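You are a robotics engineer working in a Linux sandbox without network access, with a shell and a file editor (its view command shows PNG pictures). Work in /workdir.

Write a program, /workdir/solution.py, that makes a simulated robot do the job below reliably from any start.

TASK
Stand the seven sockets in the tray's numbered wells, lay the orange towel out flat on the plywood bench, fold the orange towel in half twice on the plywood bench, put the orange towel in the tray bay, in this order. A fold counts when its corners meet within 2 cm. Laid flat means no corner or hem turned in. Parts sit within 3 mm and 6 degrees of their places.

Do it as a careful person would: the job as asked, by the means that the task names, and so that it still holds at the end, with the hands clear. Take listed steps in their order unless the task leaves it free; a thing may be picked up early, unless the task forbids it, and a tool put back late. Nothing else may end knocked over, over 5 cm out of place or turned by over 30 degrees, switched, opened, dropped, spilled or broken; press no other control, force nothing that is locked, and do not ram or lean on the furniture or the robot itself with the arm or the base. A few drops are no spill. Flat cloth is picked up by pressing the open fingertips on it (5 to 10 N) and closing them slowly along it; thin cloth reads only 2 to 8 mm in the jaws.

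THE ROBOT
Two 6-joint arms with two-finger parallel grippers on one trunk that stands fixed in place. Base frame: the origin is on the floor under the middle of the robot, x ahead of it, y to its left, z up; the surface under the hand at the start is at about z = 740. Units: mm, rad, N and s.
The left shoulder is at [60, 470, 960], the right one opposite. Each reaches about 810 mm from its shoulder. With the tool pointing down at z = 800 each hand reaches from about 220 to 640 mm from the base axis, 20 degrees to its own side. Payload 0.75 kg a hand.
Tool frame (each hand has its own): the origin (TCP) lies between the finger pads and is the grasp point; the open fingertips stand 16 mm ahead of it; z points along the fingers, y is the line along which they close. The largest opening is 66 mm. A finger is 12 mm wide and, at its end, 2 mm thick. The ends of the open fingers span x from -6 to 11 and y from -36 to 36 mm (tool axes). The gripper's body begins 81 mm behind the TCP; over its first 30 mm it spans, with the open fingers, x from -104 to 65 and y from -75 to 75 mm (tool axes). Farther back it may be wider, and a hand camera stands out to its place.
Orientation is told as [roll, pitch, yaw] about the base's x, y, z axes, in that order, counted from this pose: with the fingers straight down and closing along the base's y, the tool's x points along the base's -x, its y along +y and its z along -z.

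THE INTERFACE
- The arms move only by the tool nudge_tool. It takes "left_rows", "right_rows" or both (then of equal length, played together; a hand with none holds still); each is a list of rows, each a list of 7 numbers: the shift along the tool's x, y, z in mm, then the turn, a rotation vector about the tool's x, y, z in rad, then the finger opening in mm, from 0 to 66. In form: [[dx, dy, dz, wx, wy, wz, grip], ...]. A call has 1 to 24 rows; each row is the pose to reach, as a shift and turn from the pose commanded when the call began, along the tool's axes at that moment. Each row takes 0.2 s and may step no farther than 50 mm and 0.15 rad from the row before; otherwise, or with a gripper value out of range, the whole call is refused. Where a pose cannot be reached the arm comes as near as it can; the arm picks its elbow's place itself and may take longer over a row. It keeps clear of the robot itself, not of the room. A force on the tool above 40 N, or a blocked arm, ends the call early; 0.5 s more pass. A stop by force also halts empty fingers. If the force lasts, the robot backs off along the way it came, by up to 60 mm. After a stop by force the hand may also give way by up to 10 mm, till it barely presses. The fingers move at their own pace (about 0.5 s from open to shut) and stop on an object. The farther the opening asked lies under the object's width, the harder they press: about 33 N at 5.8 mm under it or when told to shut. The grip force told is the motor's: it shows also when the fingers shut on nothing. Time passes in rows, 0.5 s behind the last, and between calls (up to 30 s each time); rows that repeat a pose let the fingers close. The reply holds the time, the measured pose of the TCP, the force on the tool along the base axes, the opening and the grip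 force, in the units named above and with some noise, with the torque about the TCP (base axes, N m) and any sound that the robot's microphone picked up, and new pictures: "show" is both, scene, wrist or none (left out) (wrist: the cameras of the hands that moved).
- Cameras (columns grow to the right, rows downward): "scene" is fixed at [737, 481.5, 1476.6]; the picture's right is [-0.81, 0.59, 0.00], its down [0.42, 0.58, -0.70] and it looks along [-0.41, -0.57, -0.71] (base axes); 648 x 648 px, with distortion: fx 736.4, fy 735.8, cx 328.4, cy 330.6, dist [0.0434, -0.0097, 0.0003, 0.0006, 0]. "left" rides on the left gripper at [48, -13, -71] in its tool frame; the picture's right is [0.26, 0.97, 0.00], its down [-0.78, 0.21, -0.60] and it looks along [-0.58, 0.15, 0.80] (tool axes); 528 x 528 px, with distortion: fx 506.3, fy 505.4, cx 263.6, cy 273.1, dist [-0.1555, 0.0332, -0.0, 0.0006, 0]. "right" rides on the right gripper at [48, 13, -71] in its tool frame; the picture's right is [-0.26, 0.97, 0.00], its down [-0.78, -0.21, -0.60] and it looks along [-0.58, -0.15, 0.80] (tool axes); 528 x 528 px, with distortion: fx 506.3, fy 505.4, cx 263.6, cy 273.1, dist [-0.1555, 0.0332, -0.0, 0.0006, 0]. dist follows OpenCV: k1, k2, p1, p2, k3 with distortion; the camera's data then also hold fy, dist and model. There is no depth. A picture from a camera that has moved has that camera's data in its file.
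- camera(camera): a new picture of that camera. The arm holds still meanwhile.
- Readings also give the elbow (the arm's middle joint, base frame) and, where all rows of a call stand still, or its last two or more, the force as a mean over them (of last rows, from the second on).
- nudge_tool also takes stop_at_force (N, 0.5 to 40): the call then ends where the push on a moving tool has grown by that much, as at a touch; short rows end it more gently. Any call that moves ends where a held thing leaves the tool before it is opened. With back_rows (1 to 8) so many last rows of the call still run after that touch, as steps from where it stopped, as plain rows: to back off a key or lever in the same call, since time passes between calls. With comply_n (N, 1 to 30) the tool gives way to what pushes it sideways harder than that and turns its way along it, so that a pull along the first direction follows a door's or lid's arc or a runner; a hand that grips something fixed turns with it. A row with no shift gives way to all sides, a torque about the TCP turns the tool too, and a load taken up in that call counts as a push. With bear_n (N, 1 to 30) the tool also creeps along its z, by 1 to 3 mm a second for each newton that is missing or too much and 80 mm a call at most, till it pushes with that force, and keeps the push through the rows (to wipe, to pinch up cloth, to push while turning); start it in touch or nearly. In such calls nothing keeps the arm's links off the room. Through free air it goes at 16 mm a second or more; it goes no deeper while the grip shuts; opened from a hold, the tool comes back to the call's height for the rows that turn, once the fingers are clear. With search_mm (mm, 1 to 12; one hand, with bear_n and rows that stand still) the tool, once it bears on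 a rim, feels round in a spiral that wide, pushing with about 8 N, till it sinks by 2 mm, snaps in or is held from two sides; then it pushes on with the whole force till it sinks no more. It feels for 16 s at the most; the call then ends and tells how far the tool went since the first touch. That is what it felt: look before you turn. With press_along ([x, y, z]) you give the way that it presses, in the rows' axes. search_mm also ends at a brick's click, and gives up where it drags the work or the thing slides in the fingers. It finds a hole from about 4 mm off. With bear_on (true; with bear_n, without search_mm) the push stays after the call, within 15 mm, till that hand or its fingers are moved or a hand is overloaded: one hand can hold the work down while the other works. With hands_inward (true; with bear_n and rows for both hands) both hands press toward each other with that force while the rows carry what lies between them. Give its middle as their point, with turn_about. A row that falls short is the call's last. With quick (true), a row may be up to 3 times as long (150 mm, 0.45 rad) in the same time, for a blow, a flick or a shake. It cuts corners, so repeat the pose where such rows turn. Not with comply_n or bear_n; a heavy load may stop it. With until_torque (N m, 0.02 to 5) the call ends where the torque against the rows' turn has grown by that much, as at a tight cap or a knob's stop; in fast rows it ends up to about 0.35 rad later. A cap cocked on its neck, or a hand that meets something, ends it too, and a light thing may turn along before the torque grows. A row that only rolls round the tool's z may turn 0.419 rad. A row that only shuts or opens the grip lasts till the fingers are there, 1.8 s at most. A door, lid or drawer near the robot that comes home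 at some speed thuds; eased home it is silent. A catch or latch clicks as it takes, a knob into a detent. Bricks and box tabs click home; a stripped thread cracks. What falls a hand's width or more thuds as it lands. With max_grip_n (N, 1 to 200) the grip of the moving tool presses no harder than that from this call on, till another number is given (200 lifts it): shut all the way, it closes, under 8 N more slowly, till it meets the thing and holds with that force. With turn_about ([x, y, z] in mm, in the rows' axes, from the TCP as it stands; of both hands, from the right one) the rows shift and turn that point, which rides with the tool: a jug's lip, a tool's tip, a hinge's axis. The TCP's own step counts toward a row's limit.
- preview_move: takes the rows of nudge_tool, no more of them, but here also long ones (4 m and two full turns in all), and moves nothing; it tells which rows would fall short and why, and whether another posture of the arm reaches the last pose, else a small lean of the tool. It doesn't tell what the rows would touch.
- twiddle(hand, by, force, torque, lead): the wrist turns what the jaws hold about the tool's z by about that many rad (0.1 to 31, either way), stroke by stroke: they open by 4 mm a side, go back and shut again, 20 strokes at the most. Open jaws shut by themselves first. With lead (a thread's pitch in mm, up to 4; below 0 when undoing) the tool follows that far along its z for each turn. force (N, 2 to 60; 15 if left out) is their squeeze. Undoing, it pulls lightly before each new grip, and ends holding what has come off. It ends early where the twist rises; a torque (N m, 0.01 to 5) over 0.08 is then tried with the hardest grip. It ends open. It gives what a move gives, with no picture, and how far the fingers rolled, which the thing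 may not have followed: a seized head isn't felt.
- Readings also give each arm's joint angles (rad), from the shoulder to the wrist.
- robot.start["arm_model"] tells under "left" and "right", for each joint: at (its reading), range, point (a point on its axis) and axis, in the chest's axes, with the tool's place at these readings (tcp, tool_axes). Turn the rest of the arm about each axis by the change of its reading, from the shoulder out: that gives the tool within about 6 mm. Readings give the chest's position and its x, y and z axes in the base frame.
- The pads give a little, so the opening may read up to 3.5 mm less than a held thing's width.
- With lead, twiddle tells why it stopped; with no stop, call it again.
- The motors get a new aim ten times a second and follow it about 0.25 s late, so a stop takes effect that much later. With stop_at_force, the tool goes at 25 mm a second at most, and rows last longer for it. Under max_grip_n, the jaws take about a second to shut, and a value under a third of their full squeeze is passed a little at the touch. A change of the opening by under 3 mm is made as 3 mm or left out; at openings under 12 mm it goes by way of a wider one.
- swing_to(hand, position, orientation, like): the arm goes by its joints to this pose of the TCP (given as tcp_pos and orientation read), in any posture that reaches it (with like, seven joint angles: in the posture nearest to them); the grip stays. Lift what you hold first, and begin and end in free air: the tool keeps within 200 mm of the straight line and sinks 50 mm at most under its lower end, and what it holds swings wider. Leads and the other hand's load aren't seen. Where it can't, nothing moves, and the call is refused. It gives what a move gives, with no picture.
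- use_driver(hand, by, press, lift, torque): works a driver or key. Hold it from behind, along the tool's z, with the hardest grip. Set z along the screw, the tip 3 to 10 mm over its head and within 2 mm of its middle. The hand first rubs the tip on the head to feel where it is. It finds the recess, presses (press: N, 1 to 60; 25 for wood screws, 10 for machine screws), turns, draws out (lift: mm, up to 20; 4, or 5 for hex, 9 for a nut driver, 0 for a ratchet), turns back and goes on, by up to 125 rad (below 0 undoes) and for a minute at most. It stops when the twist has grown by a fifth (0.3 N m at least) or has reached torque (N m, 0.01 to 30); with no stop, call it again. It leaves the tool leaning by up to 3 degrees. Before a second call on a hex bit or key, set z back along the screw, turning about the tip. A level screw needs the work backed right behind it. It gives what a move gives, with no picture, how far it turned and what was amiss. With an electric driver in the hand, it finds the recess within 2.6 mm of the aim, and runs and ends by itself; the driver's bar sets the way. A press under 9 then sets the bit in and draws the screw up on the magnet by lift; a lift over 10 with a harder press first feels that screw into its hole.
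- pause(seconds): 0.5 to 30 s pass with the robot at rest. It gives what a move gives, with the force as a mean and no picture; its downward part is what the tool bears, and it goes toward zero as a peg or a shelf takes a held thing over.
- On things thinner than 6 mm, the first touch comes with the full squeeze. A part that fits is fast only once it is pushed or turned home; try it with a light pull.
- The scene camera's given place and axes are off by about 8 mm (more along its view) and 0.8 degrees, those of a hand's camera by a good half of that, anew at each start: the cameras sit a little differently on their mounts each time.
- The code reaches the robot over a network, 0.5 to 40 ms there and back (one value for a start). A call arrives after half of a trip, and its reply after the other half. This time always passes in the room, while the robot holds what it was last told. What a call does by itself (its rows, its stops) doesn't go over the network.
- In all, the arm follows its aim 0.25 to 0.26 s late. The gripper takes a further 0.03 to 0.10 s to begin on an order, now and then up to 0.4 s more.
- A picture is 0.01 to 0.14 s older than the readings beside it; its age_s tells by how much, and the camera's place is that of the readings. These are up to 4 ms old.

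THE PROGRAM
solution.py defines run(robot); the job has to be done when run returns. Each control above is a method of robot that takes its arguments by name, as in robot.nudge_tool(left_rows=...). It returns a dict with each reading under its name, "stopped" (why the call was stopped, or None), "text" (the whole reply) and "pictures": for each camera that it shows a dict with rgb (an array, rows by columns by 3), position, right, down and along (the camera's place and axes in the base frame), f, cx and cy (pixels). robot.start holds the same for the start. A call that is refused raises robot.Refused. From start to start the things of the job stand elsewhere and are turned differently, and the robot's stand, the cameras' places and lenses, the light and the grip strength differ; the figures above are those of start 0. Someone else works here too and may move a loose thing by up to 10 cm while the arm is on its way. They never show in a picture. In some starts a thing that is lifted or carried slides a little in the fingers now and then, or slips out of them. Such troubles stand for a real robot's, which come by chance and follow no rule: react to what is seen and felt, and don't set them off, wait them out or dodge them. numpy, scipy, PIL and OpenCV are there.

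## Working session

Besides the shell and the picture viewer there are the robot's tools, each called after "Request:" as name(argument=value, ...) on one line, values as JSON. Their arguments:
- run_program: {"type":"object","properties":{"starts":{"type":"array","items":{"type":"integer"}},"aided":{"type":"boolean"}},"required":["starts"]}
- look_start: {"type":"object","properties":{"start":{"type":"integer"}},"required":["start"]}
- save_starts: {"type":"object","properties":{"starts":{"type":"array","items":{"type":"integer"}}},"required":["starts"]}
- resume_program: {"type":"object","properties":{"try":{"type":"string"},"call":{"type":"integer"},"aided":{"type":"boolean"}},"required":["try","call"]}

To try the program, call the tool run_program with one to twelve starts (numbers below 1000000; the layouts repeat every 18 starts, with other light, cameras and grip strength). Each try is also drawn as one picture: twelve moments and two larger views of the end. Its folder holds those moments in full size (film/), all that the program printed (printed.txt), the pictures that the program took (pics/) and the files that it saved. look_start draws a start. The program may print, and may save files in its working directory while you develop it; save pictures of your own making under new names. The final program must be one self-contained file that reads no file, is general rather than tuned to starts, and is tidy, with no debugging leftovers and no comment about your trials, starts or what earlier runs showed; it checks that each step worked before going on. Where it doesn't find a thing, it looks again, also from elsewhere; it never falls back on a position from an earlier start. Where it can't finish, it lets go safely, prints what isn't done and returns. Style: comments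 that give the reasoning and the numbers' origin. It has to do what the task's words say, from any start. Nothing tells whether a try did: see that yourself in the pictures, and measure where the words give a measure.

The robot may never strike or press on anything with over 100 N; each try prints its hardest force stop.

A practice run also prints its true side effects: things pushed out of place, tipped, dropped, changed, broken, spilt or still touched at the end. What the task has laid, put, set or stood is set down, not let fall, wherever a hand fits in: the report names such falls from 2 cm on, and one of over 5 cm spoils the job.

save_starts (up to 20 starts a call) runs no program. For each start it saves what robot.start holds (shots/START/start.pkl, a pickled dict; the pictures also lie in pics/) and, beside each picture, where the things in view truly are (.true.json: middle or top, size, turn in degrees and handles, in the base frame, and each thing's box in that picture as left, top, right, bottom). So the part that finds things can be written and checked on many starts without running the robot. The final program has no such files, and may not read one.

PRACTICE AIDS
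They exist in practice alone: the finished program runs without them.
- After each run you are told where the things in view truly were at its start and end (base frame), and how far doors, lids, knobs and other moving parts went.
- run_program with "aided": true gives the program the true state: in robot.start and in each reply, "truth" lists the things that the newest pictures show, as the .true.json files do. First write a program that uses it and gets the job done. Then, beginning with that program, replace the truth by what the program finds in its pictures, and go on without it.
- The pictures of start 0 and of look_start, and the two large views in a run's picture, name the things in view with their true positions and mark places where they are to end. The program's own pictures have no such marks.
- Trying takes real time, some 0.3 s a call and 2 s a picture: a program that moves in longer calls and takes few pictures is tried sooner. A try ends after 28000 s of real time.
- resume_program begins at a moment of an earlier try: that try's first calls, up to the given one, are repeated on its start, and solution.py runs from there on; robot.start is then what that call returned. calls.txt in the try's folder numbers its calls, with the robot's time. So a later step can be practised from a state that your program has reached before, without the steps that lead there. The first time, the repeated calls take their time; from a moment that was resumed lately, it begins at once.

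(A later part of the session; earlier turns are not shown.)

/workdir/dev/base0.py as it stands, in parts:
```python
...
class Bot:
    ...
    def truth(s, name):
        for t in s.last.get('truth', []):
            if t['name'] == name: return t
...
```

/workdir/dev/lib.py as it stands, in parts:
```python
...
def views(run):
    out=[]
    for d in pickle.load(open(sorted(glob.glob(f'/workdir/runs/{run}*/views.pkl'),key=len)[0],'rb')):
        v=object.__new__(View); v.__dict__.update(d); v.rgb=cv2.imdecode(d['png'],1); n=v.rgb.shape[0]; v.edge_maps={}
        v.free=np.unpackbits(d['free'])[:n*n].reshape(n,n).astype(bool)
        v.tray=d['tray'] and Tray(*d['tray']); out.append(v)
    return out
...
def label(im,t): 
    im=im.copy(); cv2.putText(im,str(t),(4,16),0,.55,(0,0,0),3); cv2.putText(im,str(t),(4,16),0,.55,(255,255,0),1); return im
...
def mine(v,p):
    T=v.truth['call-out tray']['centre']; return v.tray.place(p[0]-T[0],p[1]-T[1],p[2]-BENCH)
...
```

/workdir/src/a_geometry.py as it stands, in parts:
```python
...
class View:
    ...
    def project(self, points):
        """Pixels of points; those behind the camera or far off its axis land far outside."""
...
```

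Request:
resume_program(try="022_start1", call=272, aided=true)

```text
start 1: the program ran to its end; ended at 671 s after 145 calls; force stops 0; side effects: none; picture: runs/037_start1/film.png
truly, at the start (base frame, mm): eleven millimetre socket middle [325.0, -152.0, 758.0], turned 41.0 degrees; thirteen millimetre socket middle [272.0, 320.0, 759.0], turned -174.0 degrees; fifteen millimetre socket middle [273.0, 426.0, 760.0], turned 55.0 degrees; seventeen millimetre socket middle [322.0, 289.0, 760.0], turned 128.0 degrees; nineteen millimetre socket middle [371.0, 16.0, 761.0], turned -147.0 degrees; twenty-two millimetre socket middle [329.0, 212.0, 762.0], turned 25.0 degrees; twenty-four millimetre socket middle [307.0, 53.0, 762.0], turned 67.0 degrees; orange towel middle [518.0, -94.0, 760.0], its own corners [[552.0, -121.0, 743.0], [616.0, -29.0, 743.0], [364.0, -40.0, 743.0], [504.0, -233.0, 749.0]], 28% lying open; plywood bench top [600.0, 60.0, 740.0], turned 90.0 degrees; tray bay top [527.0, 223.0, 748.0], turned -90.0 degrees; call-out tray middle [502.0, 223.0, 760.0], turned -90.0 degrees
truly, at the end (base frame, mm): eleven millimetre socket middle [401.0, 344.0, 766.0], turned 45.0 degrees; thirteen millimetre socket middle [402.0, 312.0, 767.0], turned -163.0 degrees; fifteen millimetre socket middle [403.0, 279.0, 768.0], turned 2.0 degrees; seventeen millimetre socket middle [402.0, 242.0, 768.0], turned 121.0 degrees; nineteen millimetre socket middle [402.0, 202.0, 769.0], turned -124.0 degrees; twenty-two millimetre socket middle [403.0, 159.0, 770.0], turned 19.0 degrees; twenty-four millimetre socket middle [401.0, 113.0, 770.0], turned 77.0 degrees; orange towel middle [353.0, -72.0, 753.0], its own corners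 [[292.0, 31.0, 758.0], [297.0, 48.0, 754.0], [295.0, 27.0, 749.0], [280.0, 33.0, 743.0]], 28% lying open; plywood bench top [600.0, 60.0, 740.0], turned 90.0 degrees; tray bay top [527.0, 223.0, 748.0], turned -90.0 degrees; red tape gun middle [459.0, 469.0, 769.0], turned 2.0 degrees; call-out tray middle [501.0, 223.0, 760.0], turned -90.0 degrees; brown carton right bottom flap middle [370.0, 640.0, 744.0], turned to -0.0 degrees (shut 90.0, open 0.0); brown carton back bottom flap middle [366.0, 675.0, 751.0], turned to 0.0 degrees (shut 90.0, open 0.0); brown carton right wall middle [455.0, 640.0, 744.0], turned to 2.0 degrees (shut 90.0, open 0.0); brown carton back wall middle [455.0, 675.0, 751.0], turned to 178.0 degrees (shut 90.0, open 0.0)
truly, parts that move: brown carton right bottom flap turns from 90 (shut) to 0 (open) degrees: -0 at the start, -0 to -0 on the way, -0 at the end; brown carton back bottom flap turns from 90 (shut) to 0 (open) degrees: 0 at the start, 0 to 0 on the way, 0 at the end; brown carton right wall turns from 90 (shut) to 0 (open) degrees: 2 at the start, 2 to 2 on the way, 2 at the end; brown carton back wall turns from 90 (shut) to 0 (open) degrees: 178 at the start, 178 to 178 on the way, 178 at the end; brown carton right top flap turns from 90 (shut) to 0 (open) degrees: -0 at the start, -0 to -0 on the way, -0 at the end
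```

```bash
cd /workdir/dev && ./lg.sh 037 0 220; cat lg.sh; cat tw.py; cat harness.py
```

```text
[0 424s] PARAMS {'far': 270, 'swing': 130, 'drop': 255, 'dx': 26, 'tug': 6}
[0 424s] match 0.30 424.50 [329.2, 405.8, 1027] [336.8, -399, 1025.6]
[272 424s] restored /workdir/runs/022_start1/ck_spread.pkl
[277 449s] pinch left miss [-0.4 -0.5 -0.7] tip [282.2 47.2 740.6] lean 0.00 force [ 0.5 -3.2 6.3] GAP 4.60
[282 460s] pinch right miss [-1.7 -0.8 -0.9] tip [ 263.8 -345.3 740.7] lean 0.00 force [-1.2 -0.6 6.5] GAP 2.30
[285 464s] TOWEL hang [[448, -377, 830], [395, -363, 1103], [395, 46, 1086], [446, 51, 835]] open 0.18 top 1108.00 sides [278.6 409.4 256.2 428.1] [4.2, 2.3]
[289 469s] TOWEL swung 270 [[360, 430, 3], [250, 454, 211], [241, 27, 210], [369, 24, 3]] open 0.31 top 960.00 tips [[255, 42, 197], [254, 448, 196]] [4.2, 2.3]
[291 472s] TOWEL laid [[586, -372, 743], [305, -380, 768], [305, 50, 758], [590, 56, 744]] open 0.88 top 773.00 sides [281.3 430.1 285.5 428. ] [4.2, 2.3]
[294 476s] TOWEL flat [[336, 447, 3], [42, 453, 6], [43, 34, 16], [334, 19, 4]] open 0.93 top 768.00 tips [[58, 36, 62], [54, 454, 74]] [30, 30]
[300 492s] pinch left miss [-2.3 2.9 -0.1] tip [300.7 21.2 740.5] lean 0.00 force [-2.4 -0.3 5.7] GAP 4.60
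[305 505s] pinch right miss [-1.2 -0.6 -0.1] tip [ 307.6 -362.8 741. ] lean 0.00 force [-1.5 -1.6 7.3] GAP 2.30
[315 519s] TOWEL drawn [[42, 448, 8], [117, 456, 109], [123, 34, 90], [69, 16, 3]] open 0.54 top 856.00 tips [[128, 40, 85], [122, 451, 94]] [4.6, 2.3]
[318 521s] corners [[61, 19, 4], [42, 450, 4]]
[321 522s] corners [[63, 19, 4], [45, 449, 4]]
[323 523s] TOWEL over [[42, 448, 8], [66, 442, 30], [86, 20, 24], [69, 16, 3]] open 0.54 top 778.00 tips [[91, 26, 18], [72, 437, 15]] [4.6, 2.3]
[326 536s] TOWEL released [[42, 448, 7], [51, 436, 13], [81, 22, 19], [69, 16, 3]] open 0.54 top 765.00 tips [[93, 18, 79], [64, 439, 77]] [30.4, 30]
[330 540s] ALIGN left [[69, 16, 3], [81, 22, 19]] offset [-11.9 6.1 0. ]
[334 546s] rest [-11.9 6.1 0. ] 7.43 [-2.9 3.7 5.7]
[335 547s] rest [-4.4 0.4 0. ] 6.56 [ 3.9 -3.4 7.2]
[336 548s] rest [ 1.7 -2.1 0. ] 6.35 [ 5. -2.9 7.5]
[339 551s] ALIGN left [[47, 11, 3], [63, 16, 18]] offset [-16. 5.1 0. ]
[343 556s] rest [-16. 5.1 0. ] 6.99 [-1.6 2.5 4.6]
[344 557s] rest [-5.1 -1.6 0. ] 6.28 [ 4.2 -4.5 7.2]
[345 558s] rest [ 0.3 -1.9 0. ] 6.36 [ 5.4 -2.8 8.3]
[348 561s] ALIGN left [[23, 7, 3], [39, 12, 16]] offset [-16. 5.1 0. ]
[352 564s] ALIGN right [[50, 442, 7], [58, 430, 13]] offset [ -8.1 -11.9 0. ]
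[356 570s] rest [ -8.1 -11.9 0. ] 11.17 [-1.1 -0.9 1.4]
[357 571s] rest [-5.6 -3.9 0. ] 6.76 [3. 4.2 9.9]
[358 572s] rest [4.4 5.1 0. ] 7.34 [4.6 2.8 8.4]
[361 575s] ALIGN right [[34, 460, 6], [43, 449, 12]] offset [ -9.1 -10.9 0. ]
[365 580s] rest [ -9.1 -10.9 0. ] 11.15 [-1.2 0.4 1.7]
[366 581s] rest [-3.8 -2.4 0. ] 6.97 [3.4 3.9 7.4]
[367 582s] rest [3.9 3.7 0. ] 6.86 [3.8 2.8 7.8]
[370 585s] ALIGN right [[19, 475, 6], [28, 464, 13]] offset [ -9.1 -10.9 0. ]
[371 585s] TOWEL fold 1 [[19, 475, 6], [28, 464, 13], [38, 42, 16], [22, 37, 3]] open 0.54 top 760.00 tips [[48, 26, 66], [36, 451, 70]] [66.1, 65.7]
[378 599s] SCAN area 0.55 open 0.54 top 760.00 [[269, -398, 746], [278, -387, 753], [292, 35, 756], [276, 40, 743]] [ 15.8 422.1 21.2 438. ]
[378 599s] CHECKPOINT fold1 378
[384 613s] pressed [ 336. -383.3 745.7] outer z 1.66 [-0.6 0.1 4.3]
[385 617s] pinch right miss [2.6 0.5 0.5] tip [ 340.3 -367.7 746.6] lean 0.19 force [-0.7 -2.3 10.7] GAP 4.90
[389 624s] TOWEL over [[45, 56, 48], [45, 42, 44], [39, 45, 15], [23, 39, 3]] open 0.27 top 788.00 tips [[65, -314, 274], [85, 55, 19]] [66.1, 4.6]
[392 632s] TOWEL released [[35, 42, 21], [38, 25, 15], [38, 47, 9], [23, 41, 3]] open 0.27 top 788.00 tips [[65, -314, 274], [83, 55, 68]] [66.1, 29.6]
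[396 635s] ALIGN right [[23, 41, 3], [38, 47, 9], [38, 25, 15], [35, 42, 21]] offset [-2. 4.4 0. ]
[397 635s] TOWEL fold 2 [[35, 42, 21], [38, 25, 15], [38, 47, 9], [23, 41, 3]] open 0.27 top 787.00 tips [[65, -314, 274], [28, 53, 106]] [66.1, 65.7]
[401 640s] SCAN area 0.28 open 0.27 top 787.00 [[289, 35, 761], [292, 52, 755], [292, 30, 749], [277, 36, 743]] [18.3 22.8 17.2 21.7]
[401 640s] CHECKPOINT fold2 401
[407 651s] pressed [351.3 31.7 748.6] outer z 0.81 [-6. 9.2 14.5]
[408 655s] pinch left miss [-0.5 0.3 0. ] tip [356.4 8. 750.6] lean 0.34 force [-3.1 4.5 11.5] GAP 5.30
[417 671s] SCAN area 0.28 open 0.28 top 786.00 [[295, 30, 758], [300, 47, 754], [298, 26, 749], [283, 32, 743]] [18.2 21.7 17.2 19.3]
[417 671s] real time 439.95
#!/bin/bash
# short log: lg.sh RUN [from-call]
f=$(ls -d /workdir/runs/$1*|head -1)/log.txt
awk -v n=${2:-0} '{c=substr($1,2)+0; if (c>=n || $1 !~ /^\[/) print}' $f | grep -v "   tip\|   sink" | grep -v "   mv" | sed 's/\.0\([],]\)/\1/g; s/array//g; s/  */ /g' | cut -c1-${3:-190}
awk -v n=${2:-0} '{c=substr($1,2)+0; if (c>=n) print}' $f | grep "reach\|stopped" | sed 's/goal-p.*gap/gap/; s/; the commanded.*//' | cut -c1-150
def towel(c):
    t = DEV['truth']['orange towel']; return np.array([mine(c, p) for p in t['own_corners']]), t
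def snap(c, note='', *arms):
    c.look_scene()
    for a in arms: c.look(a)
    P, t = towel(c); dbg('TOWEL', note, P.round().tolist(), 'open', t.get('lies_open'), 'top', t.get('top_z'), 'sides', np.linalg.norm(P - np.roll(P, -1, 0), axis=1), [a.gap for a in c.arms]); return P
def over(c, arm, target, h=420):
    pose = c.overhead(arm, target, h)
    if pose: c.travel(arm, pose, grip=OPEN); return c.look(arm)
def yaw_of(arm): return lean_and_yaw(arm.goal[1])[1]
SCANS = []
def dbg_snap(c, note):
    if DEV['truth']: snap(c, note)
def dbg_scan(c, grid, mask, shape):
    P = None
    if 'orange towel' in DEV['truth']:
        P, t = towel(c); dbg('SCAN area', round(shape.area / LONG / SHORT, 3), 'open', t.get('lies_open'), 'top', t.get('top_z'), P.round().tolist(), np.linalg.norm(P - np.roll(P, -1, 0), axis=1))
    else: dbg('SCAN area', round(shape.area / LONG / SHORT, 3))
    for tip in shape.tips()[:6]:
        d = np.linalg.norm((P - tip.point)[:, :2], axis=1) if P is not None else np.zeros(1)
        dbg('      tip', tip.point[:2], float(tip.score), np.array(tip.features) * [57.3, 1, 1, 1], f'c{d.argmin()} {d.min():.0f}')
    SCANS.append(dict(call=DEV['calls'], low=grid.low, mask=np.packbits(mask), shape=mask.shape, truth=P)); pickle.dump(SCANS, open('scans.pkl', 'wb'))
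def spots(c, P): q = c.tray.local(P); return np.c_[q[:, 0] + 250, -TRAY_HALF[1] - q[:, 1], q[:, 2]].round().astype(int).tolist()
def tell(c, note):
    c.look_scene(); P, t = towel(c); dbg('TOWEL', note, spots(c, P), 'open', t.get('lies_open'), 'top', t.get('top_z'), 'tips', spots(c, np.array([a.tip for a in c.arms])), [a.gap for a in c.arms]); return P
def pull(c, arm, point, inward, target, inset=INSET, lift=18, look=False):
    hold = at(point, BENCH) + inset * inward; pose = c.pinch_pose(arm, hold, inward)[1]
    if pose is None: dbg('no pose'); return
    ok = c.pinch(arm, pose); y = yaw_of(arm)
    if look: c.look(arm)
    goal = at(target, BENCH) + inset * inward
    s = c.sweep({arm: [(hold + lift * UP, y), (goal + lift * UP, y), (goal + 6 * UP, y)]}, speed=100)
    if look: c.look(arm)
    c.release(arm); dbg('pulled', ok, s)
class Job(SocketWork, TowelWork): pass
def report_sockets(c):
    c.look_scene()
    T = DEV['truth']['call-out tray']; tr = Tray(*T['centre'][:2], np.radians(T['yaw'] + 90))
    out = []
    for z in SIZES:
        t = sock(z); e = np.array(t['centre']) - (tr.well(z) + (HEIGHT[z] / 2 - WELL_DEPTH) * UP)
        out.append(f"{z}:{norm(e):.1f}/{t.get('tilt')}")
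    dbg('SOCKETS', ' '.join(out), T['centre'], T['yaw'])
def next_params():
    import json
    q = json.load(open('/workdir/dev/queue.json')); P = q.pop(0) if len(q) > 1 else q[0]
    try: json.dump(q, open('/workdir/dev/queue.json', 'w'))
    except Exception as e: dbg('queue not writable', e)
    dbg('PARAMS', P); return P
def true_corners(c):
    P, _ = towel(c); m = P.mean(0)
    P = P[np.argsort([(bearing(p - m) - np.pi / 2) % (2 * np.pi) for p in P])]
    return [Tip(at(p, BENCH), unit(at(unit(P[k - 1] - p) + unit(P[(k + 1) % 4] - p), 0)), 1.0) for k, p in enumerate(P)]
# ---- development only ----
import pickle, time, os, traceback, sys
np.set_printoptions(precision=1, suppress=True, linewidth=220)
LOG = open('log.txt', 'w'); PICS = []; DEV = {'calls': 0, 'tag': '', 'truth': {}, 't': 0, 'n': {}}
def dbg(*a):
    print(f"[{DEV['calls']} {DEV['t']:.0f}s]", *[f'{x:.2f}' if isinstance(x, float) else x for x in a], file=LOG, flush=True)
def dbg_move(hands, plans, reply, options):
    for arm in plans:
        p, R = arm.pose; g, G = arm.goal
        dbg('   mv', arm.name[0], 'tip', arm.tip, 'goal-p', g - p, 'rot', np.degrees(turn_vector(G @ R.T)), 'F', arm.force, 'gap', arm.gap,
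            reply['stopped'] or '', [l for l in reply['text'].split('\n') if not l.startswith(('left_', 'right_', 'chest', 't:')) and 'joints allow' not in l] or '')
def dbg_img(name, img):
    DEV['k'] = DEV.get('k', 0) + 1
    cv2.imwrite(f"dbg_{DEV['calls']:03d}_{name}.jpg", img[..., ::-1] if img.ndim == 3 else img)
class Spy:
    def __init__(s, robot): s.r = robot; s.start = robot.start; s.Refused = robot.Refused; s.note(robot.start)
    def note(s, res):
        DEV['t'] = res.get('t', DEV['t'])
        for t in res.get('truth', None) or []: DEV['truth'][t['name']] = t
    def __getattr__(s, name):
        def call(**kw):
            res = getattr(s.r, name)(**kw); DEV['calls'] += 1; s.note(res); return res
        return call
def spy_pictures():
    def wrap_(fn, kind):
        def inner(self, *a):
            v = fn(self, *a); DEV['tag'] = sys._getframe(1).f_code.co_name
            cam = a[0].name if a else 'scene'
            PICS.append(dict(call=DEV['calls'], cam=cam, tag=DEV['tag'], png=cv2.imencode('.png', v.rgb, [cv2.IMWRITE_PNG_COMPRESSION, 1])[1], pos=v.pos, axes=v.axes, focal=v.focal, centre=v.centre, dist=v.dist,
                             free=np.packbits(v.free), truth=dict(DEV['truth']), poses={m.name: (*m.pose, m.gap) for m in self.arms}, tray=self.tray and (*self.tray.pos[:2], self.tray.yaw)))
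            return v
        return inner
    Hands.look = wrap_(Hands.look, 'hand'); Hands.look_scene = wrap_(Hands.look_scene, 'scene')
spy_pictures()
def freeze(o):
    if isinstance(o, (Arm, Tray)): return {'__cls__': type(o).__name__, **o.__dict__}
    return o
def thaw(o):
    if isinstance(o, dict) and '__cls__' in o:
        x = object.__new__(globals()[o['__cls__']]); x.__dict__.update({k: v for k, v in o.items() if k != '__cls__'}); return x
    return o
def checkpoint(cell, name):
    st = {k: freeze(v) for k, v in cell.__dict__.items() if k not in ('robot', 'arms') and isinstance(freeze(v), (dict, tuple, list, set, float, int, np.ndarray, type(None))) and k not in ('loose',)}
    try: pickle.dump((DEV['calls'], st, DEV['truth']), open(f'ck_{name}.pkl', 'wb'))
    except Exception as e: dbg('checkpoint failed', e)
    dbg('CHECKPOINT', name, DEV['calls'])
def restore(robot, cls, base=None, call=0):
    import glob
    best, dist = None, 10
    for f in sorted(glob.glob('/workdir/runs/*/ck_*.pkl'), key=os.path.getmtime):
        n, st, tr = pickle.load(open(f, 'rb'))
        if 'left_tcp_pos' not in robot.start: continue
        d = max(np.abs(st[h]['read'][0] - robot.start[h + '_tcp_pos']).max() for h in ('left', 'right'))
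        if d <= dist + 0.01: best, dist = (f, n, st, tr), d
    dbg('match', dist, robot.start.get('t'), robot.start.get('left_tcp_pos'), robot.start.get('right_tcp_pos'))
    if base: best = (base, call, *pickle.load(open(glob.glob(f'/workdir/runs/{base}*/ck_*.pkl')[0], 'rb'))[1:])
    f, n, st, tr = best
    cell = object.__new__(cls); cell.__dict__.update({k: thaw(v) for k, v in st.items()}); cell.robot = robot; cell.arms = (cell.left, cell.right)
    if base:
        for arm in cell.arms: arm.note(robot.start); arm.command = arm.read; arm.grip = 0.0 if arm.gap < 20 else arm.gap
    cell.let_go_at = []
    DEV['calls'] = n; DEV['truth'] = {**tr, **DEV['truth']}; dbg('restored', f)
    return cell
def true_of(cell, name):
    t = DEV['truth'][name]; return t
def shift_of(cell): return at(cell.tray.pos - DEV['truth']['call-out tray']['centre'], 0)
WORDS = dict(zip(SIZES, 'eleven thirteen fifteen seventeen nineteen twenty-two twenty-four'.split()))
def run(robot):
    t0 = time.time()
    try: experiment(Spy(robot))
    except Exception: print(traceback.format_exc()[-1200:]); dbg(traceback.format_exc())
    finally:
        pickle.dump(PICS, open('views.pkl', 'wb')); dbg('real time', time.time() - t0)
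def mine(cell, p):
    """truth frame -> my frame"""
    T = DEV['truth']['call-out tray']['centre']; return cell.tray.place(p[0] - T[0], p[1] - T[1], p[2] - BENCH)
def sock(size): return DEV['truth'][WORDS[size] + ' millimetre socket']
```

View /workdir/runs/037_start1/film.png

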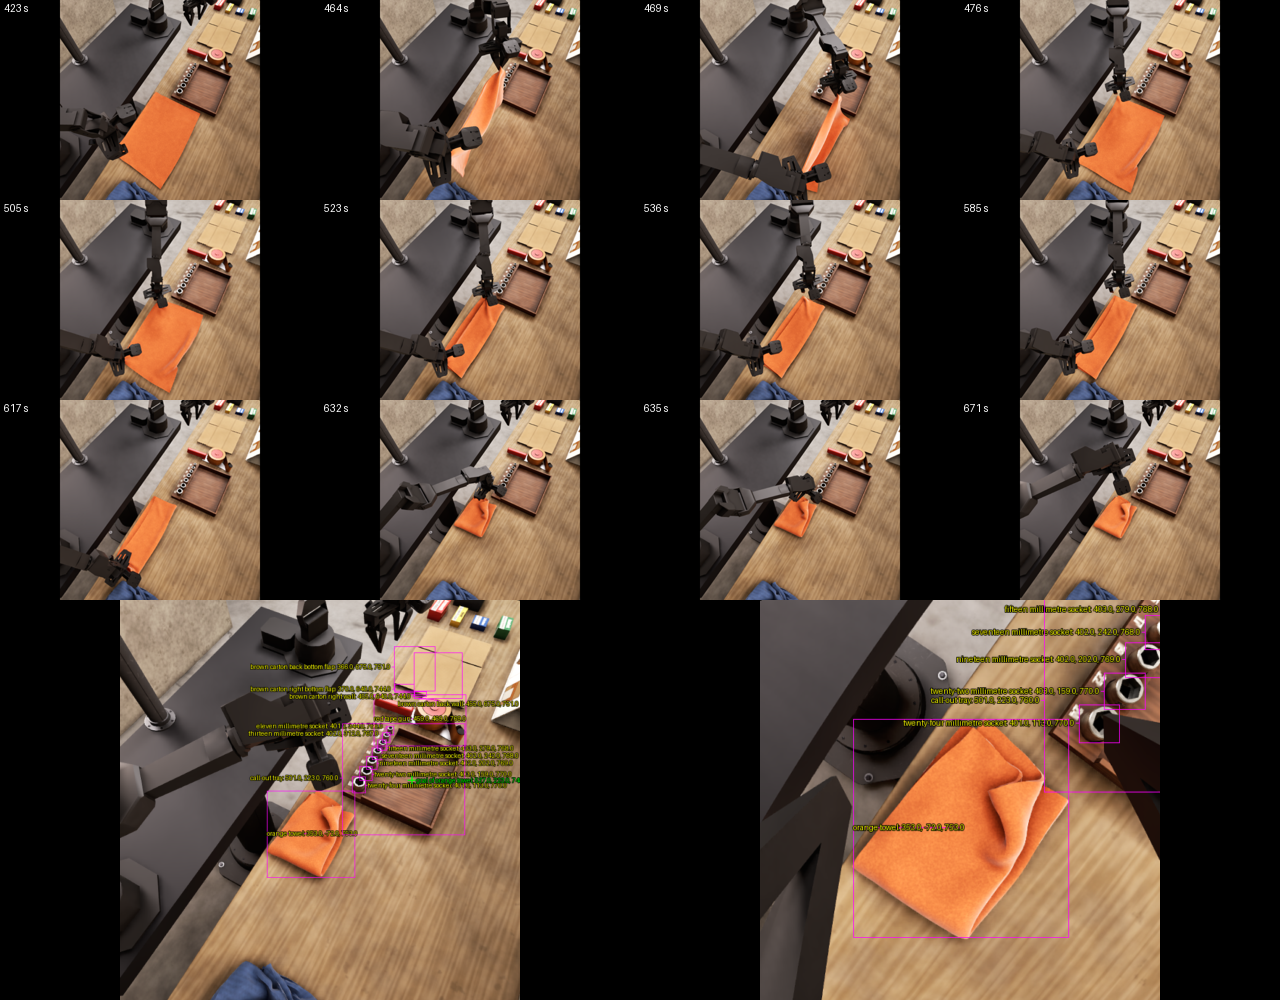

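```bash
cd /workdir/dev && cat v1.py; python3 v1.py 037 align,tell,fold_across,stow 6
```

```text
from lib import *
vs=views(sys.argv[1])
tags=sys.argv[2].split(',') if len(sys.argv)>2 else ['']
sel=[v for v in vs if any(v.tag.startswith(t) or str(v.call)==t or ('-' in t and int(t.split('-')[0])<=v.call<=int(t.split('-')[1])) for t in tags)]
n=int(sys.argv[3]) if len(sys.argv)>3 else 4
w=int(sys.argv[4]) if len(sys.argv)>4 else 1584//n
ims=[label(cv2.resize(v.rgb,(w,w),interpolation=cv2.INTER_AREA),f'{v.call} {v.cam} {v.tag}') for v in sel]
while len(ims)%n: ims.append(ims[0]*0)
cv2.imwrite('/tmp/o.png',np.vstack([np.hstack(ims[i:i+n]) for i in range(0,len(ims),n)])[...,::-1])
```

View /tmp/o.png

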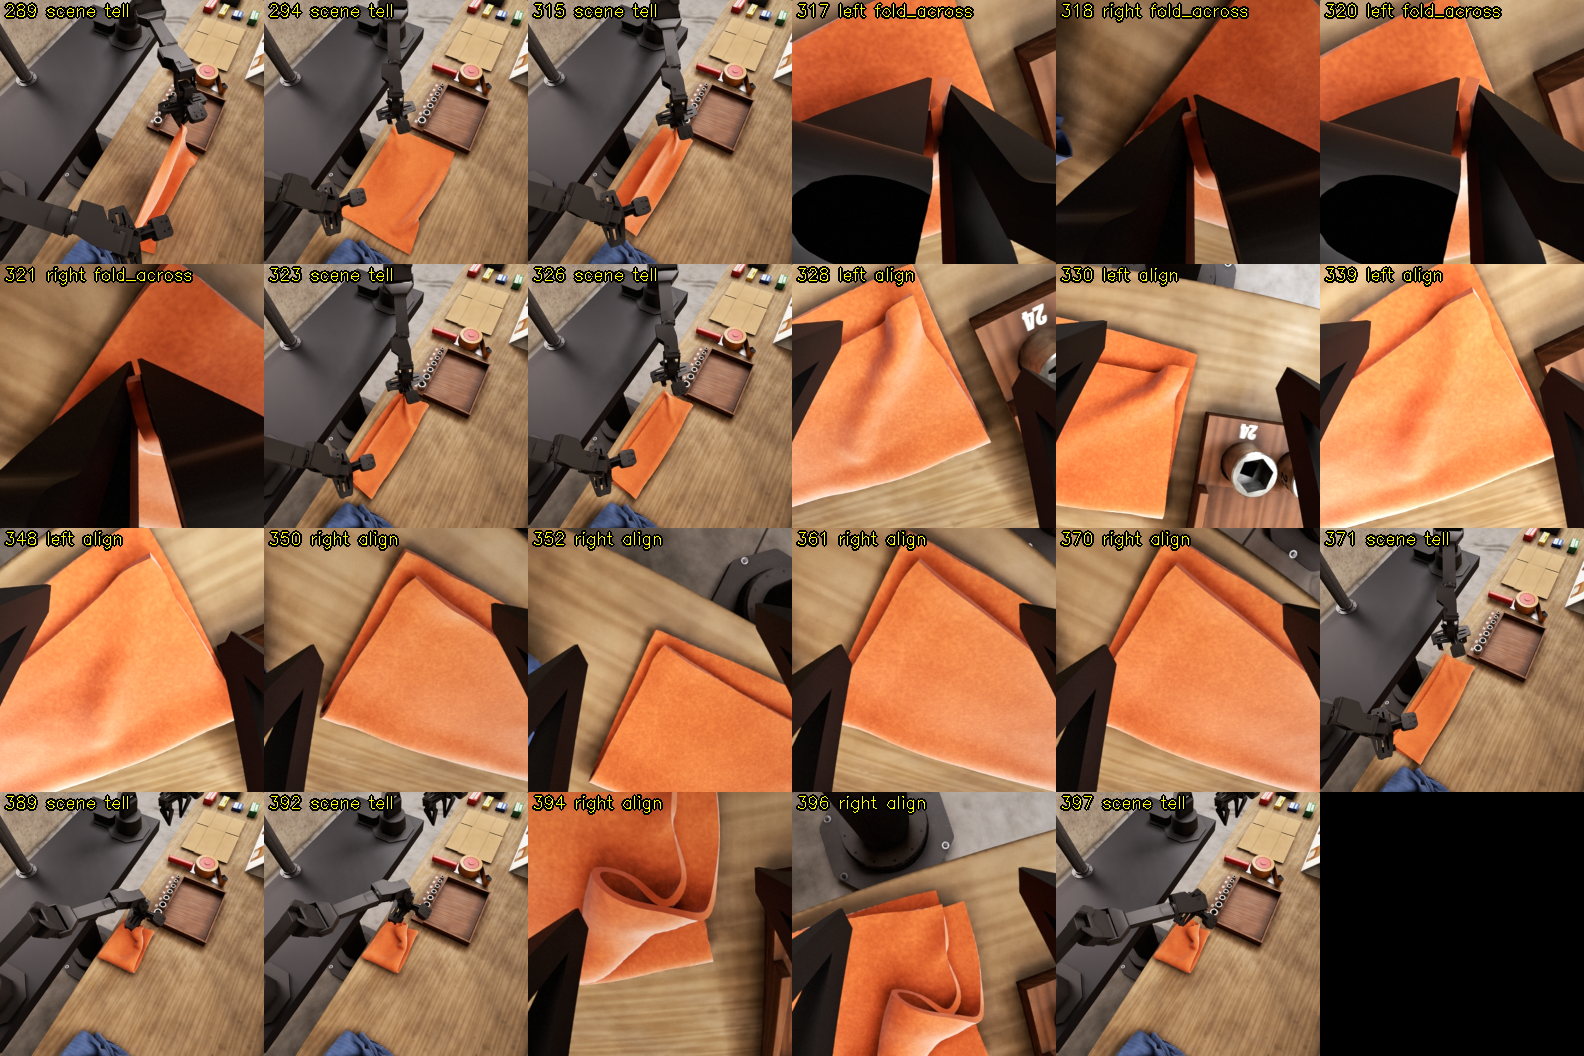

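```bash
cd /workdir/runs && for r in 03[0-6]*; do echo "== $r"; grep -h "TOWEL \(drawn\|over\|released\|fold\|patted\|pinched\|stowed\)\|corners" $r/log.txt | sed 's/\.0\([],]\)/\1/g; s/array//g; s/  */ /g; s/open [0-9.]* //; s/TOWEL //' | cut -c1-170; done
```

```text
== 030_start1
[286 463s] drawn [[33, 440, 8], [141, 445, 107], [133, 23, 100], [61, 8, 3]] top 847.00 tips [[140, 33, 80], [143, 444, 91]] [4.2, 4.6]
[289 464s] corners [[54, 11, 4], [45, 443, 4]]
[292 466s] corners [[56, 9, 4], [37, 441, 4]]
[294 467s] over [[33, 440, 8], [44, 432, 31], [57, 9, 34], [61, 8, 3]] top 777.00 tips [[65, 19, 15], [47, 430, 14]] [4.2, 4.6]
[297 470s] fold 1 [[33, 440, 5], [28, 428, 13], [62, 9, 24], [61, 8, 3]] top 764.00 tips [[63, 14, 75], [38, 435, 76]] [30.4, 30.4]
[304 478s] patted [[32, 441, 5], [28, 429, 12], [61, 6, 13], [59, 5, 3]] top 763.00 tips [[65, 14, 47], [44, 431, 58]] [14.4, 13.7]
[324 515s] pinched [[53, 416, 39], [42, 401, 41], [60, 12, 13], [58, 11, 3]] top 781.00 tips [[77, -323, 272], [93, 416, 7]] [66.1, 4.9]
[328 522s] over [[77, 44, 52], [64, 32, 40], [61, 9, 14], [59, 9, 3]] top 792.00 tips [[76, -323, 271], [116, 48, 18]] [66.1, 4.6]
[331 530s] fold 2 [[58, 33, 21], [58, 23, 16], [58, 15, 12], [56, 15, 3]] top 783.00 tips [[76, -324, 271], [112, 51, 67]] [66.1, 29.6]
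[342 558s] pinched [[72, 30, 36], [78, 22, 33], [87, 18, 33], [75, 11, 3]] top 781.00 tips [[133, 49, 9], [82, 474, 271]] [8.7, 65.7]
[349 568s] over [[212, -219, 57], [216, -224, 56], [220, -231, 49], [268, -243, 11]] top 797.00 tips [[274, -214, 28], [82, 474, 272]] [7.6, 65.7]
[353 571s] stowed [[201, -223, 20], [211, -239, 18], [212, -245, 12], [271, -235, 11]] top 795.00 tips [[270, -224, 81], [82, 474, 272]] [39.5, 65.7]
== 031_start1
[286 465s] drawn [[26, 435, 8], [142, 446, 108], [135, 23, 100], [61, 5, 3]] top 848.00 tips [[143, 33, 82], [144, 444, 92]] [4.2, 3]
[289 466s] corners [[54, 8, 4], [44, 439, 4]]
[292 468s] corners [[57, 6, 4], [30, 437, 4]]
[294 470s] over [[26, 435, 8], [36, 429, 30], [59, 5, 33], [61, 5, 3]] top 776.00 tips [[66, 15, 15], [39, 427, 13]] [4.2, 3]
[297 477s] fold 1 [[26, 436, 5], [22, 425, 14], [61, 6, 22], [61, 5, 3]] top 763.00 tips [[64, 10, 76], [32, 430, 76]] [30.4, 30.4]
[304 484s] patted [[26, 436, 5], [22, 425, 12], [61, 3, 12], [60, 2, 3]] top 763.00 tips [[67, 12, 47], [37, 427, 58]] [14.4, 14.4]
[324 522s] pinched [[36, 435, 24], [27, 428, 24], [60, 6, 12], [60, 5, 3]] top 767.00 tips [[78, -325, 269], [89, 420, 6]] [65.7, 5.7]
[328 529s] over [[68, 25, 42], [57, 20, 34], [61, 5, 13], [60, 4, 3]] top 785.00 tips [[77, -326, 268], [115, 38, 19]] [65.7, 4.2]
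[331 536s] fold 2 [[57, 24, 21], [52, 18, 16], [59, 12, 12], [58, 11, 3]] top 779.00 tips [[77, -326, 268], [113, 36, 72]] [65.7, 30.4]
[342 555s] pinched [[65, 18, 24], [58, 14, 18], [64, 9, 14], [62, 8, 3]] top 777.00 tips [[125, 39, 9], [82, 471, 269]] [4.2, 66.1]
[349 565s] over [[216, -240, 33], [291, -237, 17], [68, 14, 12], [63, 22, 3]] top 809.00 tips [[275, -226, 28], [81, 471, 270]] [4.2, 66.1]
[353 568s] stowed [[212, -232, 11], [290, -226, 11], [68, 14, 12], [63, 21, 3]] top 808.00 tips [[268, -231, 79], [81, 471, 270]] [40.3, 66.1]
== 032_start1
[286 461s] drawn [[28, 437, 8], [143, 446, 106], [137, 24, 86], [57, 5, 3]] top 846.00 tips [[146, 34, 82], [147, 443, 91]] [3.4, 4.2]
[289 462s] corners [[52, 9, 4], [48, 441, 4]]
[292 464s] corners [[53, 7, 4], [32, 440, 4]]
[294 466s] over [[28, 437, 8], [35, 432, 28], [54, 8, 19], [57, 5, 3]] top 769.00 tips [[62, 18, 15], [40, 428, 13]] [3.4, 3.8]
[297 478s] fold 1 [[28, 438, 5], [23, 428, 14], [59, 5, 10], [57, 5, 3]] top 761.00 tips [[60, 13, 76], [33, 431, 77]] [29.6, 30]
[304 485s] patted [[28, 438, 4], [22, 428, 12], [57, 4, 9], [55, 3, 3]] top 761.00 tips [[62, 13, 48], [37, 429, 57]] [13.7, 14.1]
[329 535s] over [[65, 13, 41], [59, 1, 23], [59, 1, 9], [57, 0, 3]] top 797.00 tips [[75, -320, 271], [114, 27, 21]] [65.7, 4.6]
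[332 538s] fold 2 [[53, 13, 20], [53, 3, 15], [56, 6, 9], [54, 5, 3]] top 783.00 tips [[75, -320, 271], [110, 31, 66]] [65.7, 30]
== 033_start1
[286 462s] drawn [[31, 437, 8], [146, 444, 105], [145, 22, 89], [94, 41, 3]] top 845.00 tips [[150, 29, 79], [148, 443, 91]] [4.2, 3.4]
[289 464s] corners [[57, 11, 4], [47, 440, 4]]
[292 466s] corners [[60, 37, 4], [35, 439, 4]]
[294 467s] over [[21, 439, 8], [40, 446, 26], [64, 24, 31], [94, 41, 3]] top 782.00 tips [[68, 31, 22], [43, 445, 11]] [4.2, 3.4]
[297 476s] fold 1 [[21, 440, 7], [26, 442, 11], [62, 21, 28], [94, 41, 3]] top 769.00 tips [[69, 25, 74], [38, 449, 78]] [29.6, 30]
[304 482s] patted [[20, 439, 6], [25, 443, 10], [58, 19, 17], [93, 39, 3]] top 761.00 tips [[75, 38, 44], [42, 431, 57]] [13.7, 14.1]
[329 527s] over [[72, 42, 48], [68, 35, 48], [61, 22, 16], [93, 39, 1]] top 799.00 tips [[81, -325, 272], [117, 40, 19]] [65.7, 7.2]
[332 530s] fold 2 [[59, 31, 37], [64, 3, 15], [58, 25, 14], [91, 43, 2]] top 788.00 tips [[81, -325, 272], [113, 41, 69]] [65.7, 30]
== 034_start1
[294 459s] drawn [[58, 458, 8], [142, 460, 109], [138, 35, 87], [69, 25, 3]] top 854.00 tips [[147, 45, 83], [148, 454, 95]] [3.4, 2.3]
[297 461s] corners [[66, 26, 4], [60, 458, 4]]
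[300 463s] corners [[66, 26, 4], [60, 458, 4]]
[302 464s] over [[58, 458, 8], [64, 453, 29], [70, 30, 24], [69, 25, 3]] top 775.00 tips [[79, 40, 20], [71, 447, 14]] [3.4, 2.3]
[305 472s] fold 1 [[58, 459, 6], [53, 449, 16], [71, 28, 10], [69, 25, 3]] top 762.00 tips [[77, 33, 77], [65, 450, 75]] [29.6, 29.6]
[312 479s] patted [[56, 460, 5], [52, 450, 13], [69, 27, 9], [67, 23, 3]] top 762.00 tips [[77, 34, 46], [67, 446, 59]] [13.7, 13.7]
[344 525s] over [[106, 72, 56], [74, 41, 34], [68, 40, 9], [67, 37, 3]] top 796.00 tips [[75, -323, 272], [127, 59, 20]] [66.1, 4.6]
[347 528s] fold 2 [[75, 48, 30], [69, 35, 17], [68, 43, 9], [67, 40, 3]] top 778.00 tips [[75, -323, 272], [123, 60, 68]] [66.1, 29.6]
== 035_start1
[287 455s] drawn [[-11, 435, 5], [118, 454, 111], [114, 33, 93], [50, 5, 3]] top 851.00 tips [[121, 41, 82], [118, 452, 93]] [3.4, 2.3]
[290 457s] corners [[35, 11, 4], [20, 443, 4]]
[293 458s] corners [[41, 8, 4], [-7, 440, 4]]
[295 460s] over [[-16, 434, 3], [-1, 431, 30], [44, 12, 29], [50, 5, 3]] top 779.00 tips [[50, 20, 18], [1, 430, 10]] [3.4, 2.3]
[298 468s] fold 1 [[-16, 434, 2], [-16, 425, 13], [45, 8, 20], [50, 5, 3]] top 764.00 tips [[50, 11, 74], [-5, 436, 76]] [29.6, 30]
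[305 475s] patted [[-16, 434, 2], [-17, 426, 11], [45, 6, 12], [48, 3, 3]] top 761.00 tips [[55, 10, 46], [0, 431, 59]] [13.7, 14.1]
[327 519s] over [[59, 14, 37], [54, 1, 27], [44, 5, 10], [48, 3, 3]] top 795.00 tips [[78, -326, 271], [102, 32, 19]] [65.7, 4.6]
[330 522s] fold 2 [[47, 10, 20], [50, -3, 16], [44, 7, 8], [48, 5, 3]] top 784.00 tips [[78, -326, 271], [101, 30, 72]] [65.7, 30.4]
[341 541s] pinched [[59, 20, 39], [65, 8, 28], [50, 10, 16], [61, 8, 3]] top 785.00 tips [[95, 38, 9], [84, 473, 267]] [10.6, 66.1]
[345 550s] over [[235, -224, 59], [243, -246, 51], [228, -240, 35], [236, -245, 31]] top 799.00 tips [[277, -224, 32], [84, 473, 268]] [8.4, 66.1]
[349 553s] stowed [[224, -236, 26], [234, -256, 23], [225, -242, 16], [233, -247, 11]] top 792.00 tips [[273, -230, 83], [84, 473, 268]] [40.3, 66.1]
== 036_start11
== 036_start13
== 036_start14
== 036_start3
[298 461s] drawn [[57, 452, 7], [121, 460, 103], [114, 36, 123], [78, 18, 3]] top 870.00 tips [[123, 49, 108], [126, 450, 97]] [5, 3.2]
[301 462s] corners [[73, 19, 4], [53, 451, 4]]
[304 464s] corners [[74, 19, 4], [53, 451, 4]]
[306 465s] over [[57, 452, 7], [58, 445, 19], [78, 19, 30], [78, 18, 3]] top 773.00 tips [[86, 30, 12], [63, 433, 13]] [5.1, 3.2]
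[313 480s] fold 1 [[56, 452, 7], [53, 436, 11], [45, 34, 17], [77, 14, 3]] top 761.00 tips [[84, 27, 48], [61, 439, 59]] [14.2, 13.8]
== 036_start4
== 036_start5
== 036_start6
[356 614s] drawn [[59, 462, 5], [106, 462, 102], [112, 34, 108], [63, 28, 3]] top 854.00 tips [[124, 46, 91], [124, 451, 95]] [3.4, 3.2]
[359 615s] corners [[64, 32, 4], [67, 464, 4]]
[362 617s] corners [[64, 31, 4], [67, 463, 4]]
[364 618s] over [[59, 462, 6], [65, 456, 22], [66, 29, 31], [63, 28, 3]] top 776.00 tips [[78, 43, 15], [83, 446, 15]] [3.4, 3.2]
[371 628s] fold 1 [[58, 463, 4], [40, 447, 3], [57, 27, 13], [61, 26, 3]] top 759.00 tips [[74, 39, 52], [73, 453, 58]] [13.4, 14.1]
[388 668s] over [[86, 43, 24], [69, 21, 38], [56, 32, 11], [59, 31, 3]] top 791.00 tips [[79, -319, 272], [120, 49, 19]] [65.7, 4.9]
[391 671s] fold 2 [[89, 36, 19], [66, 15, 17], [55, 34, 11], [59, 34, 3]] top 790.00 tips [[79, -319, 272], [116, 50, 68]] [65.7, 29.5]
== 036_start7
```

```bash
cd /workdir && cat src/d_cell.py; cat dev/lib.py
```

```text
# The robot's own stand reaches over the bench's near edge up to here (seen in pictures).
STAND_FRONT, STAND_TOP = 185.0, 835.0


class Cell(Hands):
    """The calibrated robot at its bench."""

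    def __init__(self, robot):
        super().__init__(robot)
        self.tray = None

    def park(self, *arms):
        """Swing hands up and out to their own side, clear of the work and the cameras."""
        paths = {}
        for arm in arms:
            pos, axes = arm.goal
            rest = (at(arm.shoulder + [270, -70 * arm.side, 0], BENCH + 290), tool_axes(-0.3 * arm.side, 0.25))
            if norm(pos - rest[0]) > 30:
                high = (at(pos, max(pos[2], BENCH + 150)), axes)
                paths[arm] = (arm.glide(arm.goal, high) if pos[2] < BENCH + 145 else []) + arm.glide(high, rest)
        if paths:
            self.play(paths, {arm: OPEN for arm in paths})

    def viewpoint(self, arm, target, distance, axes):
        """The pose with these axes from which the camera sees the target clear of the fingers."""
        sight = unit(axes @ arm.mount_axes.T @ [0, -0.12, 1])
        pos = target - distance * sight - axes @ arm.camera_pos
        # 110 mm over the bench clears all that stands on it, a heap of cloth included.
        clear = pos[2] > BENCH + 110 + TIP and pos[0] > 210
        return (pos, axes) if clear and arm.reaches(pos, axes) else None

    def overhead(self, arm, target, distance, yaws=None):
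        """The reachable pose that looks most steeply down on the target, or None."""
        out, best = arm.outward(target), (np.inf, None)
        now = wrap(lean_and_yaw(arm.goal[1])[1] - out)
        spins = np.arange(-2.7, 2.71, 0.3) if yaws is None else wrap(np.asarray(yaws) - out)
        for spin in spins:
            leans = [(0, 0)] + [(a, b) for a in (0.2, 0.4, 0.55, 0.7) for b in np.arange(12) * np.pi / 6]
            for lean, towards in leans:
                axes = tool_axes(out + spin, lean, out + towards)
                steep = -unit(axes @ arm.mount_axes.T @ [0, -0.12, 1])[2]
                cost = np.arccos(min(steep, 1.0)) + 0.06 * abs(spin - now)
                if cost < best[0]:
                    pose = self.viewpoint(arm, target, distance, axes)
                    best = (cost, pose) if pose else best
        return best[1]

    def travel(self, arm, pose, **options):
        """Go to a pose by a way that passes over all that stands on the bench."""
        (pos, axes), high = arm.goal, BENCH + 115
        corners = [(at(pos, high), axes)] * bool(pos[2] < high) + [(at(pose[0], high), pose[1])] * bool(pose[0][2] < high)
        return self.move(arm, *corners, pose, pose, **options)

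    def look_down(self, target, distance):
        """Bring the nearer hand's camera over a point. Returns that arm, or None."""
        for arm in sorted(self.arms, key=lambda arm: norm(arm.shoulder - target)):
            pose = self.overhead(arm, target, distance)
            if pose:
                self.park(self.other(arm))
                self.travel(arm, pose, grip=OPEN)
                return arm
        return None

    def clearance(self, pose, opening, sockets, cloth=()):
        """How far the hand in this pose keeps from bench, tray, robot's stand, sockets and cloth."""
        body = [(x, y, z) for x in (-104, -20, 65) for y in (-75, -38, 0, 38, 75) for z in (-81, -111)] + [(75, 0, -55)]
        points = pose[0] + np.vstack([*finger_points(opening), body]) @ pose[1].T
        local = self.tray.local(points)
        # Heights are held better than places, so they count threefold.
        wall = (local[:, 0] > 110) | ((np.abs(local[:, 1]) > TRAY_HALF[1] - TRAY_WALL - 4) & (local[:, 0] > TRAY_ROW_END - 4))
        top = np.where(wall, TRAY_WALL_TOP, np.where(local[:, 0] < TRAY_ROW_END + 4, TRAY_ROW_TOP - 3, TRAY_FLOOR))
        gaps = [np.maximum(self.tray.distance(points), 3 * (local[:, 2] - top)), 3 * local[:, 2],
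                np.maximum(points[:, 0] - STAND_FRONT, points[:, 2] - STAND_TOP)]
        gaps += [socket.distance(points) for socket in sockets]
        if len(cloth):      # cloth gives way, so it only has to stay out from between the fingers
            cloth = (np.array(cloth) - pose[0]) @ pose[1]
            gaps.append(4 + 0.4 * np.maximum(np.maximum(np.abs(cloth[:, 0]) - 8, np.abs(cloth[:, 1]) - opening / 2), 0))
        return min(gap.min() for gap in gaps)

    def find_tray(self):
        """Find the tray in the scene picture, and correct that camera's place by it."""
        view = self.picture("scene")
        score, tray, _ = match_row(view, np.array([420.0, 100, 0]), 350, np.radians(np.arange(-30, 31, 2.0)))[0]
        dbg("tray", score, tray.pos, tray.yaw)  #DBG
        if score < 0.15:
            raise Stuck("the tray is not to be seen")
        return tray, view

    def tour(self, arm, tray, opening):
        """Pictures of the tray from postures in which each wrist joint shows its offset."""
        views = []
        for spin, lean, towards in ((0, 0, 0), (0.7, 0.45, -2.0), (1.4, 0.3, 0), (2.4, 0.55, 0), (0.3, 0.3, 0.5),
                                    (-0.7, 0.45, 2.0), (-1.4, 0.35, -0.5), (-2.3, 0.55, 0.2), (0, 0.3, np.pi)):
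            poses = (self.viewpoint(arm, target, distance, tool_axes(out + spin * arm.side, lean, out + towards * arm.side))
                     for along in (0, 50, 100) for distance in (270, 330, 400)
                     for target in [tray.place(-70, along * arm.side, 20)] for out in [arm.outward(target)])
            pose = next((pose for pose in poses if pose), None)
            if pose:
                self.travel(arm, pose, grip=opening)
                views.append(self.picture(arm.name))
        self.park(arm)
        return views

    def calibrate(self):
        """Look at the tray from several postures of each arm and solve for the arms' errors."""
        self.park(*self.arms)
        tray, scene = self.find_tray()
        pictures = []
        for arm in self.arms:
            for opening in (OPEN, 40.0):    # wide open, a finger may lie outside the picture
                views = self.tour(arm, tray, opening)
                if fit_fingertips(arm, views, opening):
                    break
            else:
                raise Stuck(f"the {arm.name} camera does not show its fingers")
            pictures += [(arm, arm.hide_fingers(view, opening)) for view in views]
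        fits = [snap_to_tray(arm.calibrated(view), tray) for arm, view in pictures]
        for _ in range(3):
            sightings = [(arm, view, *fit[:2]) for (arm, view), fit in zip(pictures, fits) if fit[2] > 80]
            tray, misses = solve_calibration(self.arms, tray, sightings)
            fits = [fit_to_tray(arm.calibrated(view), tray, (6, 4, 3, 2), [0.01] * 3 + [3.0] * 3) for arm, view in pictures]
        self.tray = tray
        dbg("calibrated", self.tray.pos, self.tray.yaw, misses, [s[0].name[0] for s in sightings])  #DBG
        for arm in self.arms: dbg(arm.name, np.degrees(arm.errors[:6]), arm.errors[6:12], np.degrees(arm.errors[12:]))  #DBG
        _, seen, _ = match_row(scene, self.tray.well(17), 60, self.tray.yaw + np.radians(np.arange(-3, 3.1, 0.5)))[0]
        scene = scene.moved(np.r_[0, 0, self.tray.yaw - seen.yaw, self.tray.well(17) - seen.well(17)], seen.well(17))
        scene, _, agree = fit_to_tray(scene, self.tray, (5, 3, 2), [0.01] * 3 + [8.0] * 3)
        self.scene_place = (scene.pos, scene.axes)


import glob, sys, pickle, json, time
import numpy as np
np.set_printoptions(precision=2, suppress=True, linewidth=200)
def dbg(*a): 
    if VERB[0]: print(*a)
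VERB=[True]
def dbg_move(*a): pass
def dbg_pic(*a,**k): pass
def dbg_img(*a,**k): pass
dbg_scan=dbg_snap=dbg_img
for f in sorted(glob.glob('/workdir/src/[a-y]_*.py')): exec(compile(open(f).read(), f, 'exec'))
from vis import tile, start, truth, loadpic
def views(run):
    out=[]
    for d in pickle.load(open(sorted(glob.glob(f'/workdir/runs/{run}*/views.pkl'),key=len)[0],'rb')):
        v=object.__new__(View); v.__dict__.update(d); v.rgb=cv2.imdecode(d['png'],1); n=v.rgb.shape[0]; v.edge_maps={}
        v.free=np.unpackbits(d['free'])[:n*n].reshape(n,n).astype(bool)
        v.tray=d['tray'] and Tray(*d['tray']); out.append(v)
    return out
def show(m): return np.ascontiguousarray(m[::-1,::-1])
def label(im,t): 
    im=im.copy(); cv2.putText(im,str(t),(4,16),0,.55,(0,0,0),3); cv2.putText(im,str(t),(4,16),0,.55,(255,255,0),1); return im
WORDS = dict(zip(SIZES, 'eleven thirteen fifteen seventeen nineteen twenty-two twenty-four'.split()))

def mine(v,p):
    T=v.truth['call-out tray']['centre']; return v.tray.place(p[0]-T[0],p[1]-T[1],p[2]-BENCH)
def sock(v,z): return v.truth[WORDS[z]+' millimetre socket']
def dots(im,v,P,col=(0,255,0),r=12,k=1,off=(0,0)):
    for p in v.project(P):
        if abs(p).max()<2000: cv2.circle(im,(int(((p[0]-off[0]+.5)*k-.5)*16),int(((p[1]-off[1]+.5)*k-.5)*16)),r,col,-1,cv2.LINE_AA,4)
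def crop_socket(v,s,text='',n=300):
    P=s.outline(v.pos)[0]+s.top; px=v.project(P); c=(px.max(0)+px.min(0))/2; w=int(max(np.ptp(px,axis=0).max()*1.25,40)); o=(c-w/2).astype(int)
    im=cv2.getRectSubPix(v.rgb,(w,w),(o[0]+(w-1)/2,o[1]+(w-1)/2)); im=cv2.resize((255*(im/255.)**.7).astype(np.uint8),(n,n),interpolation=cv2.INTER_CUBIC)
    dots(im,v,P,k=n/w,off=o,r=16); return label(im,text)
def thaw(o):
    if isinstance(o, dict) and '__cls__' in o:
        x = object.__new__(globals()[o['__cls__']]); x.__dict__.update({k: v for k, v in o.items() if k != '__cls__'}); return x
    return o
def cell(path='/workdir/runs/011_start7/ck_sockets.pkl', cls=None):
    n,st,tr=pickle.load(open(path,'rb'))
    c=object.__new__(cls or TowelWork); c.__dict__.update({k:thaw(v) for k,v in st.items()}); c.arms=(c.left,c.right); return c
```

```bash
cd /workdir/dev && cat > /tmp/a.py <<'E'
import sys; sys.path.insert(0,'/workdir/dev')
from lib import *
ims=[]
for r,lo,hi in (('030',332,340),('031',332,340),('032',333,345),('033',333,345),('034',348,360),('035',331,339),('036_start6',392,398),('037',398,402),('030',354,370),('035',350,370)):
    vs=[v for v in views(r) if lo<=v.call<=hi and v.cam!='scene']
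    if not vs: print(r,'none',[(v.call,v.cam,v.tag) for v in views(r)][-5:]); continue
    v=vs[0]
    C=np.array([mine(v,p) for p in v.truth['orange towel']['own_corners']]); m=mine(v,v.truth['orange towel']['centre'])
    c=v.project(m); w=330
    im=cv2.getRectSubPix(v.rgb,(w,w),tuple(map(float,c)))
    ims.append(label(cv2.resize(im,(396,396),interpolation=cv2.INTER_CUBIC),f'{r} {v.call}'))
while len(ims)%4: ims.append(ims[0]*0)
cv2.imwrite('/tmp/o.png',np.vstack([np.hstack(ims[i:i+4]) for i in range(0,len(ims),4)])[...,::-1])
E
python3 /tmp/a.py
```

```text
(no output)
```

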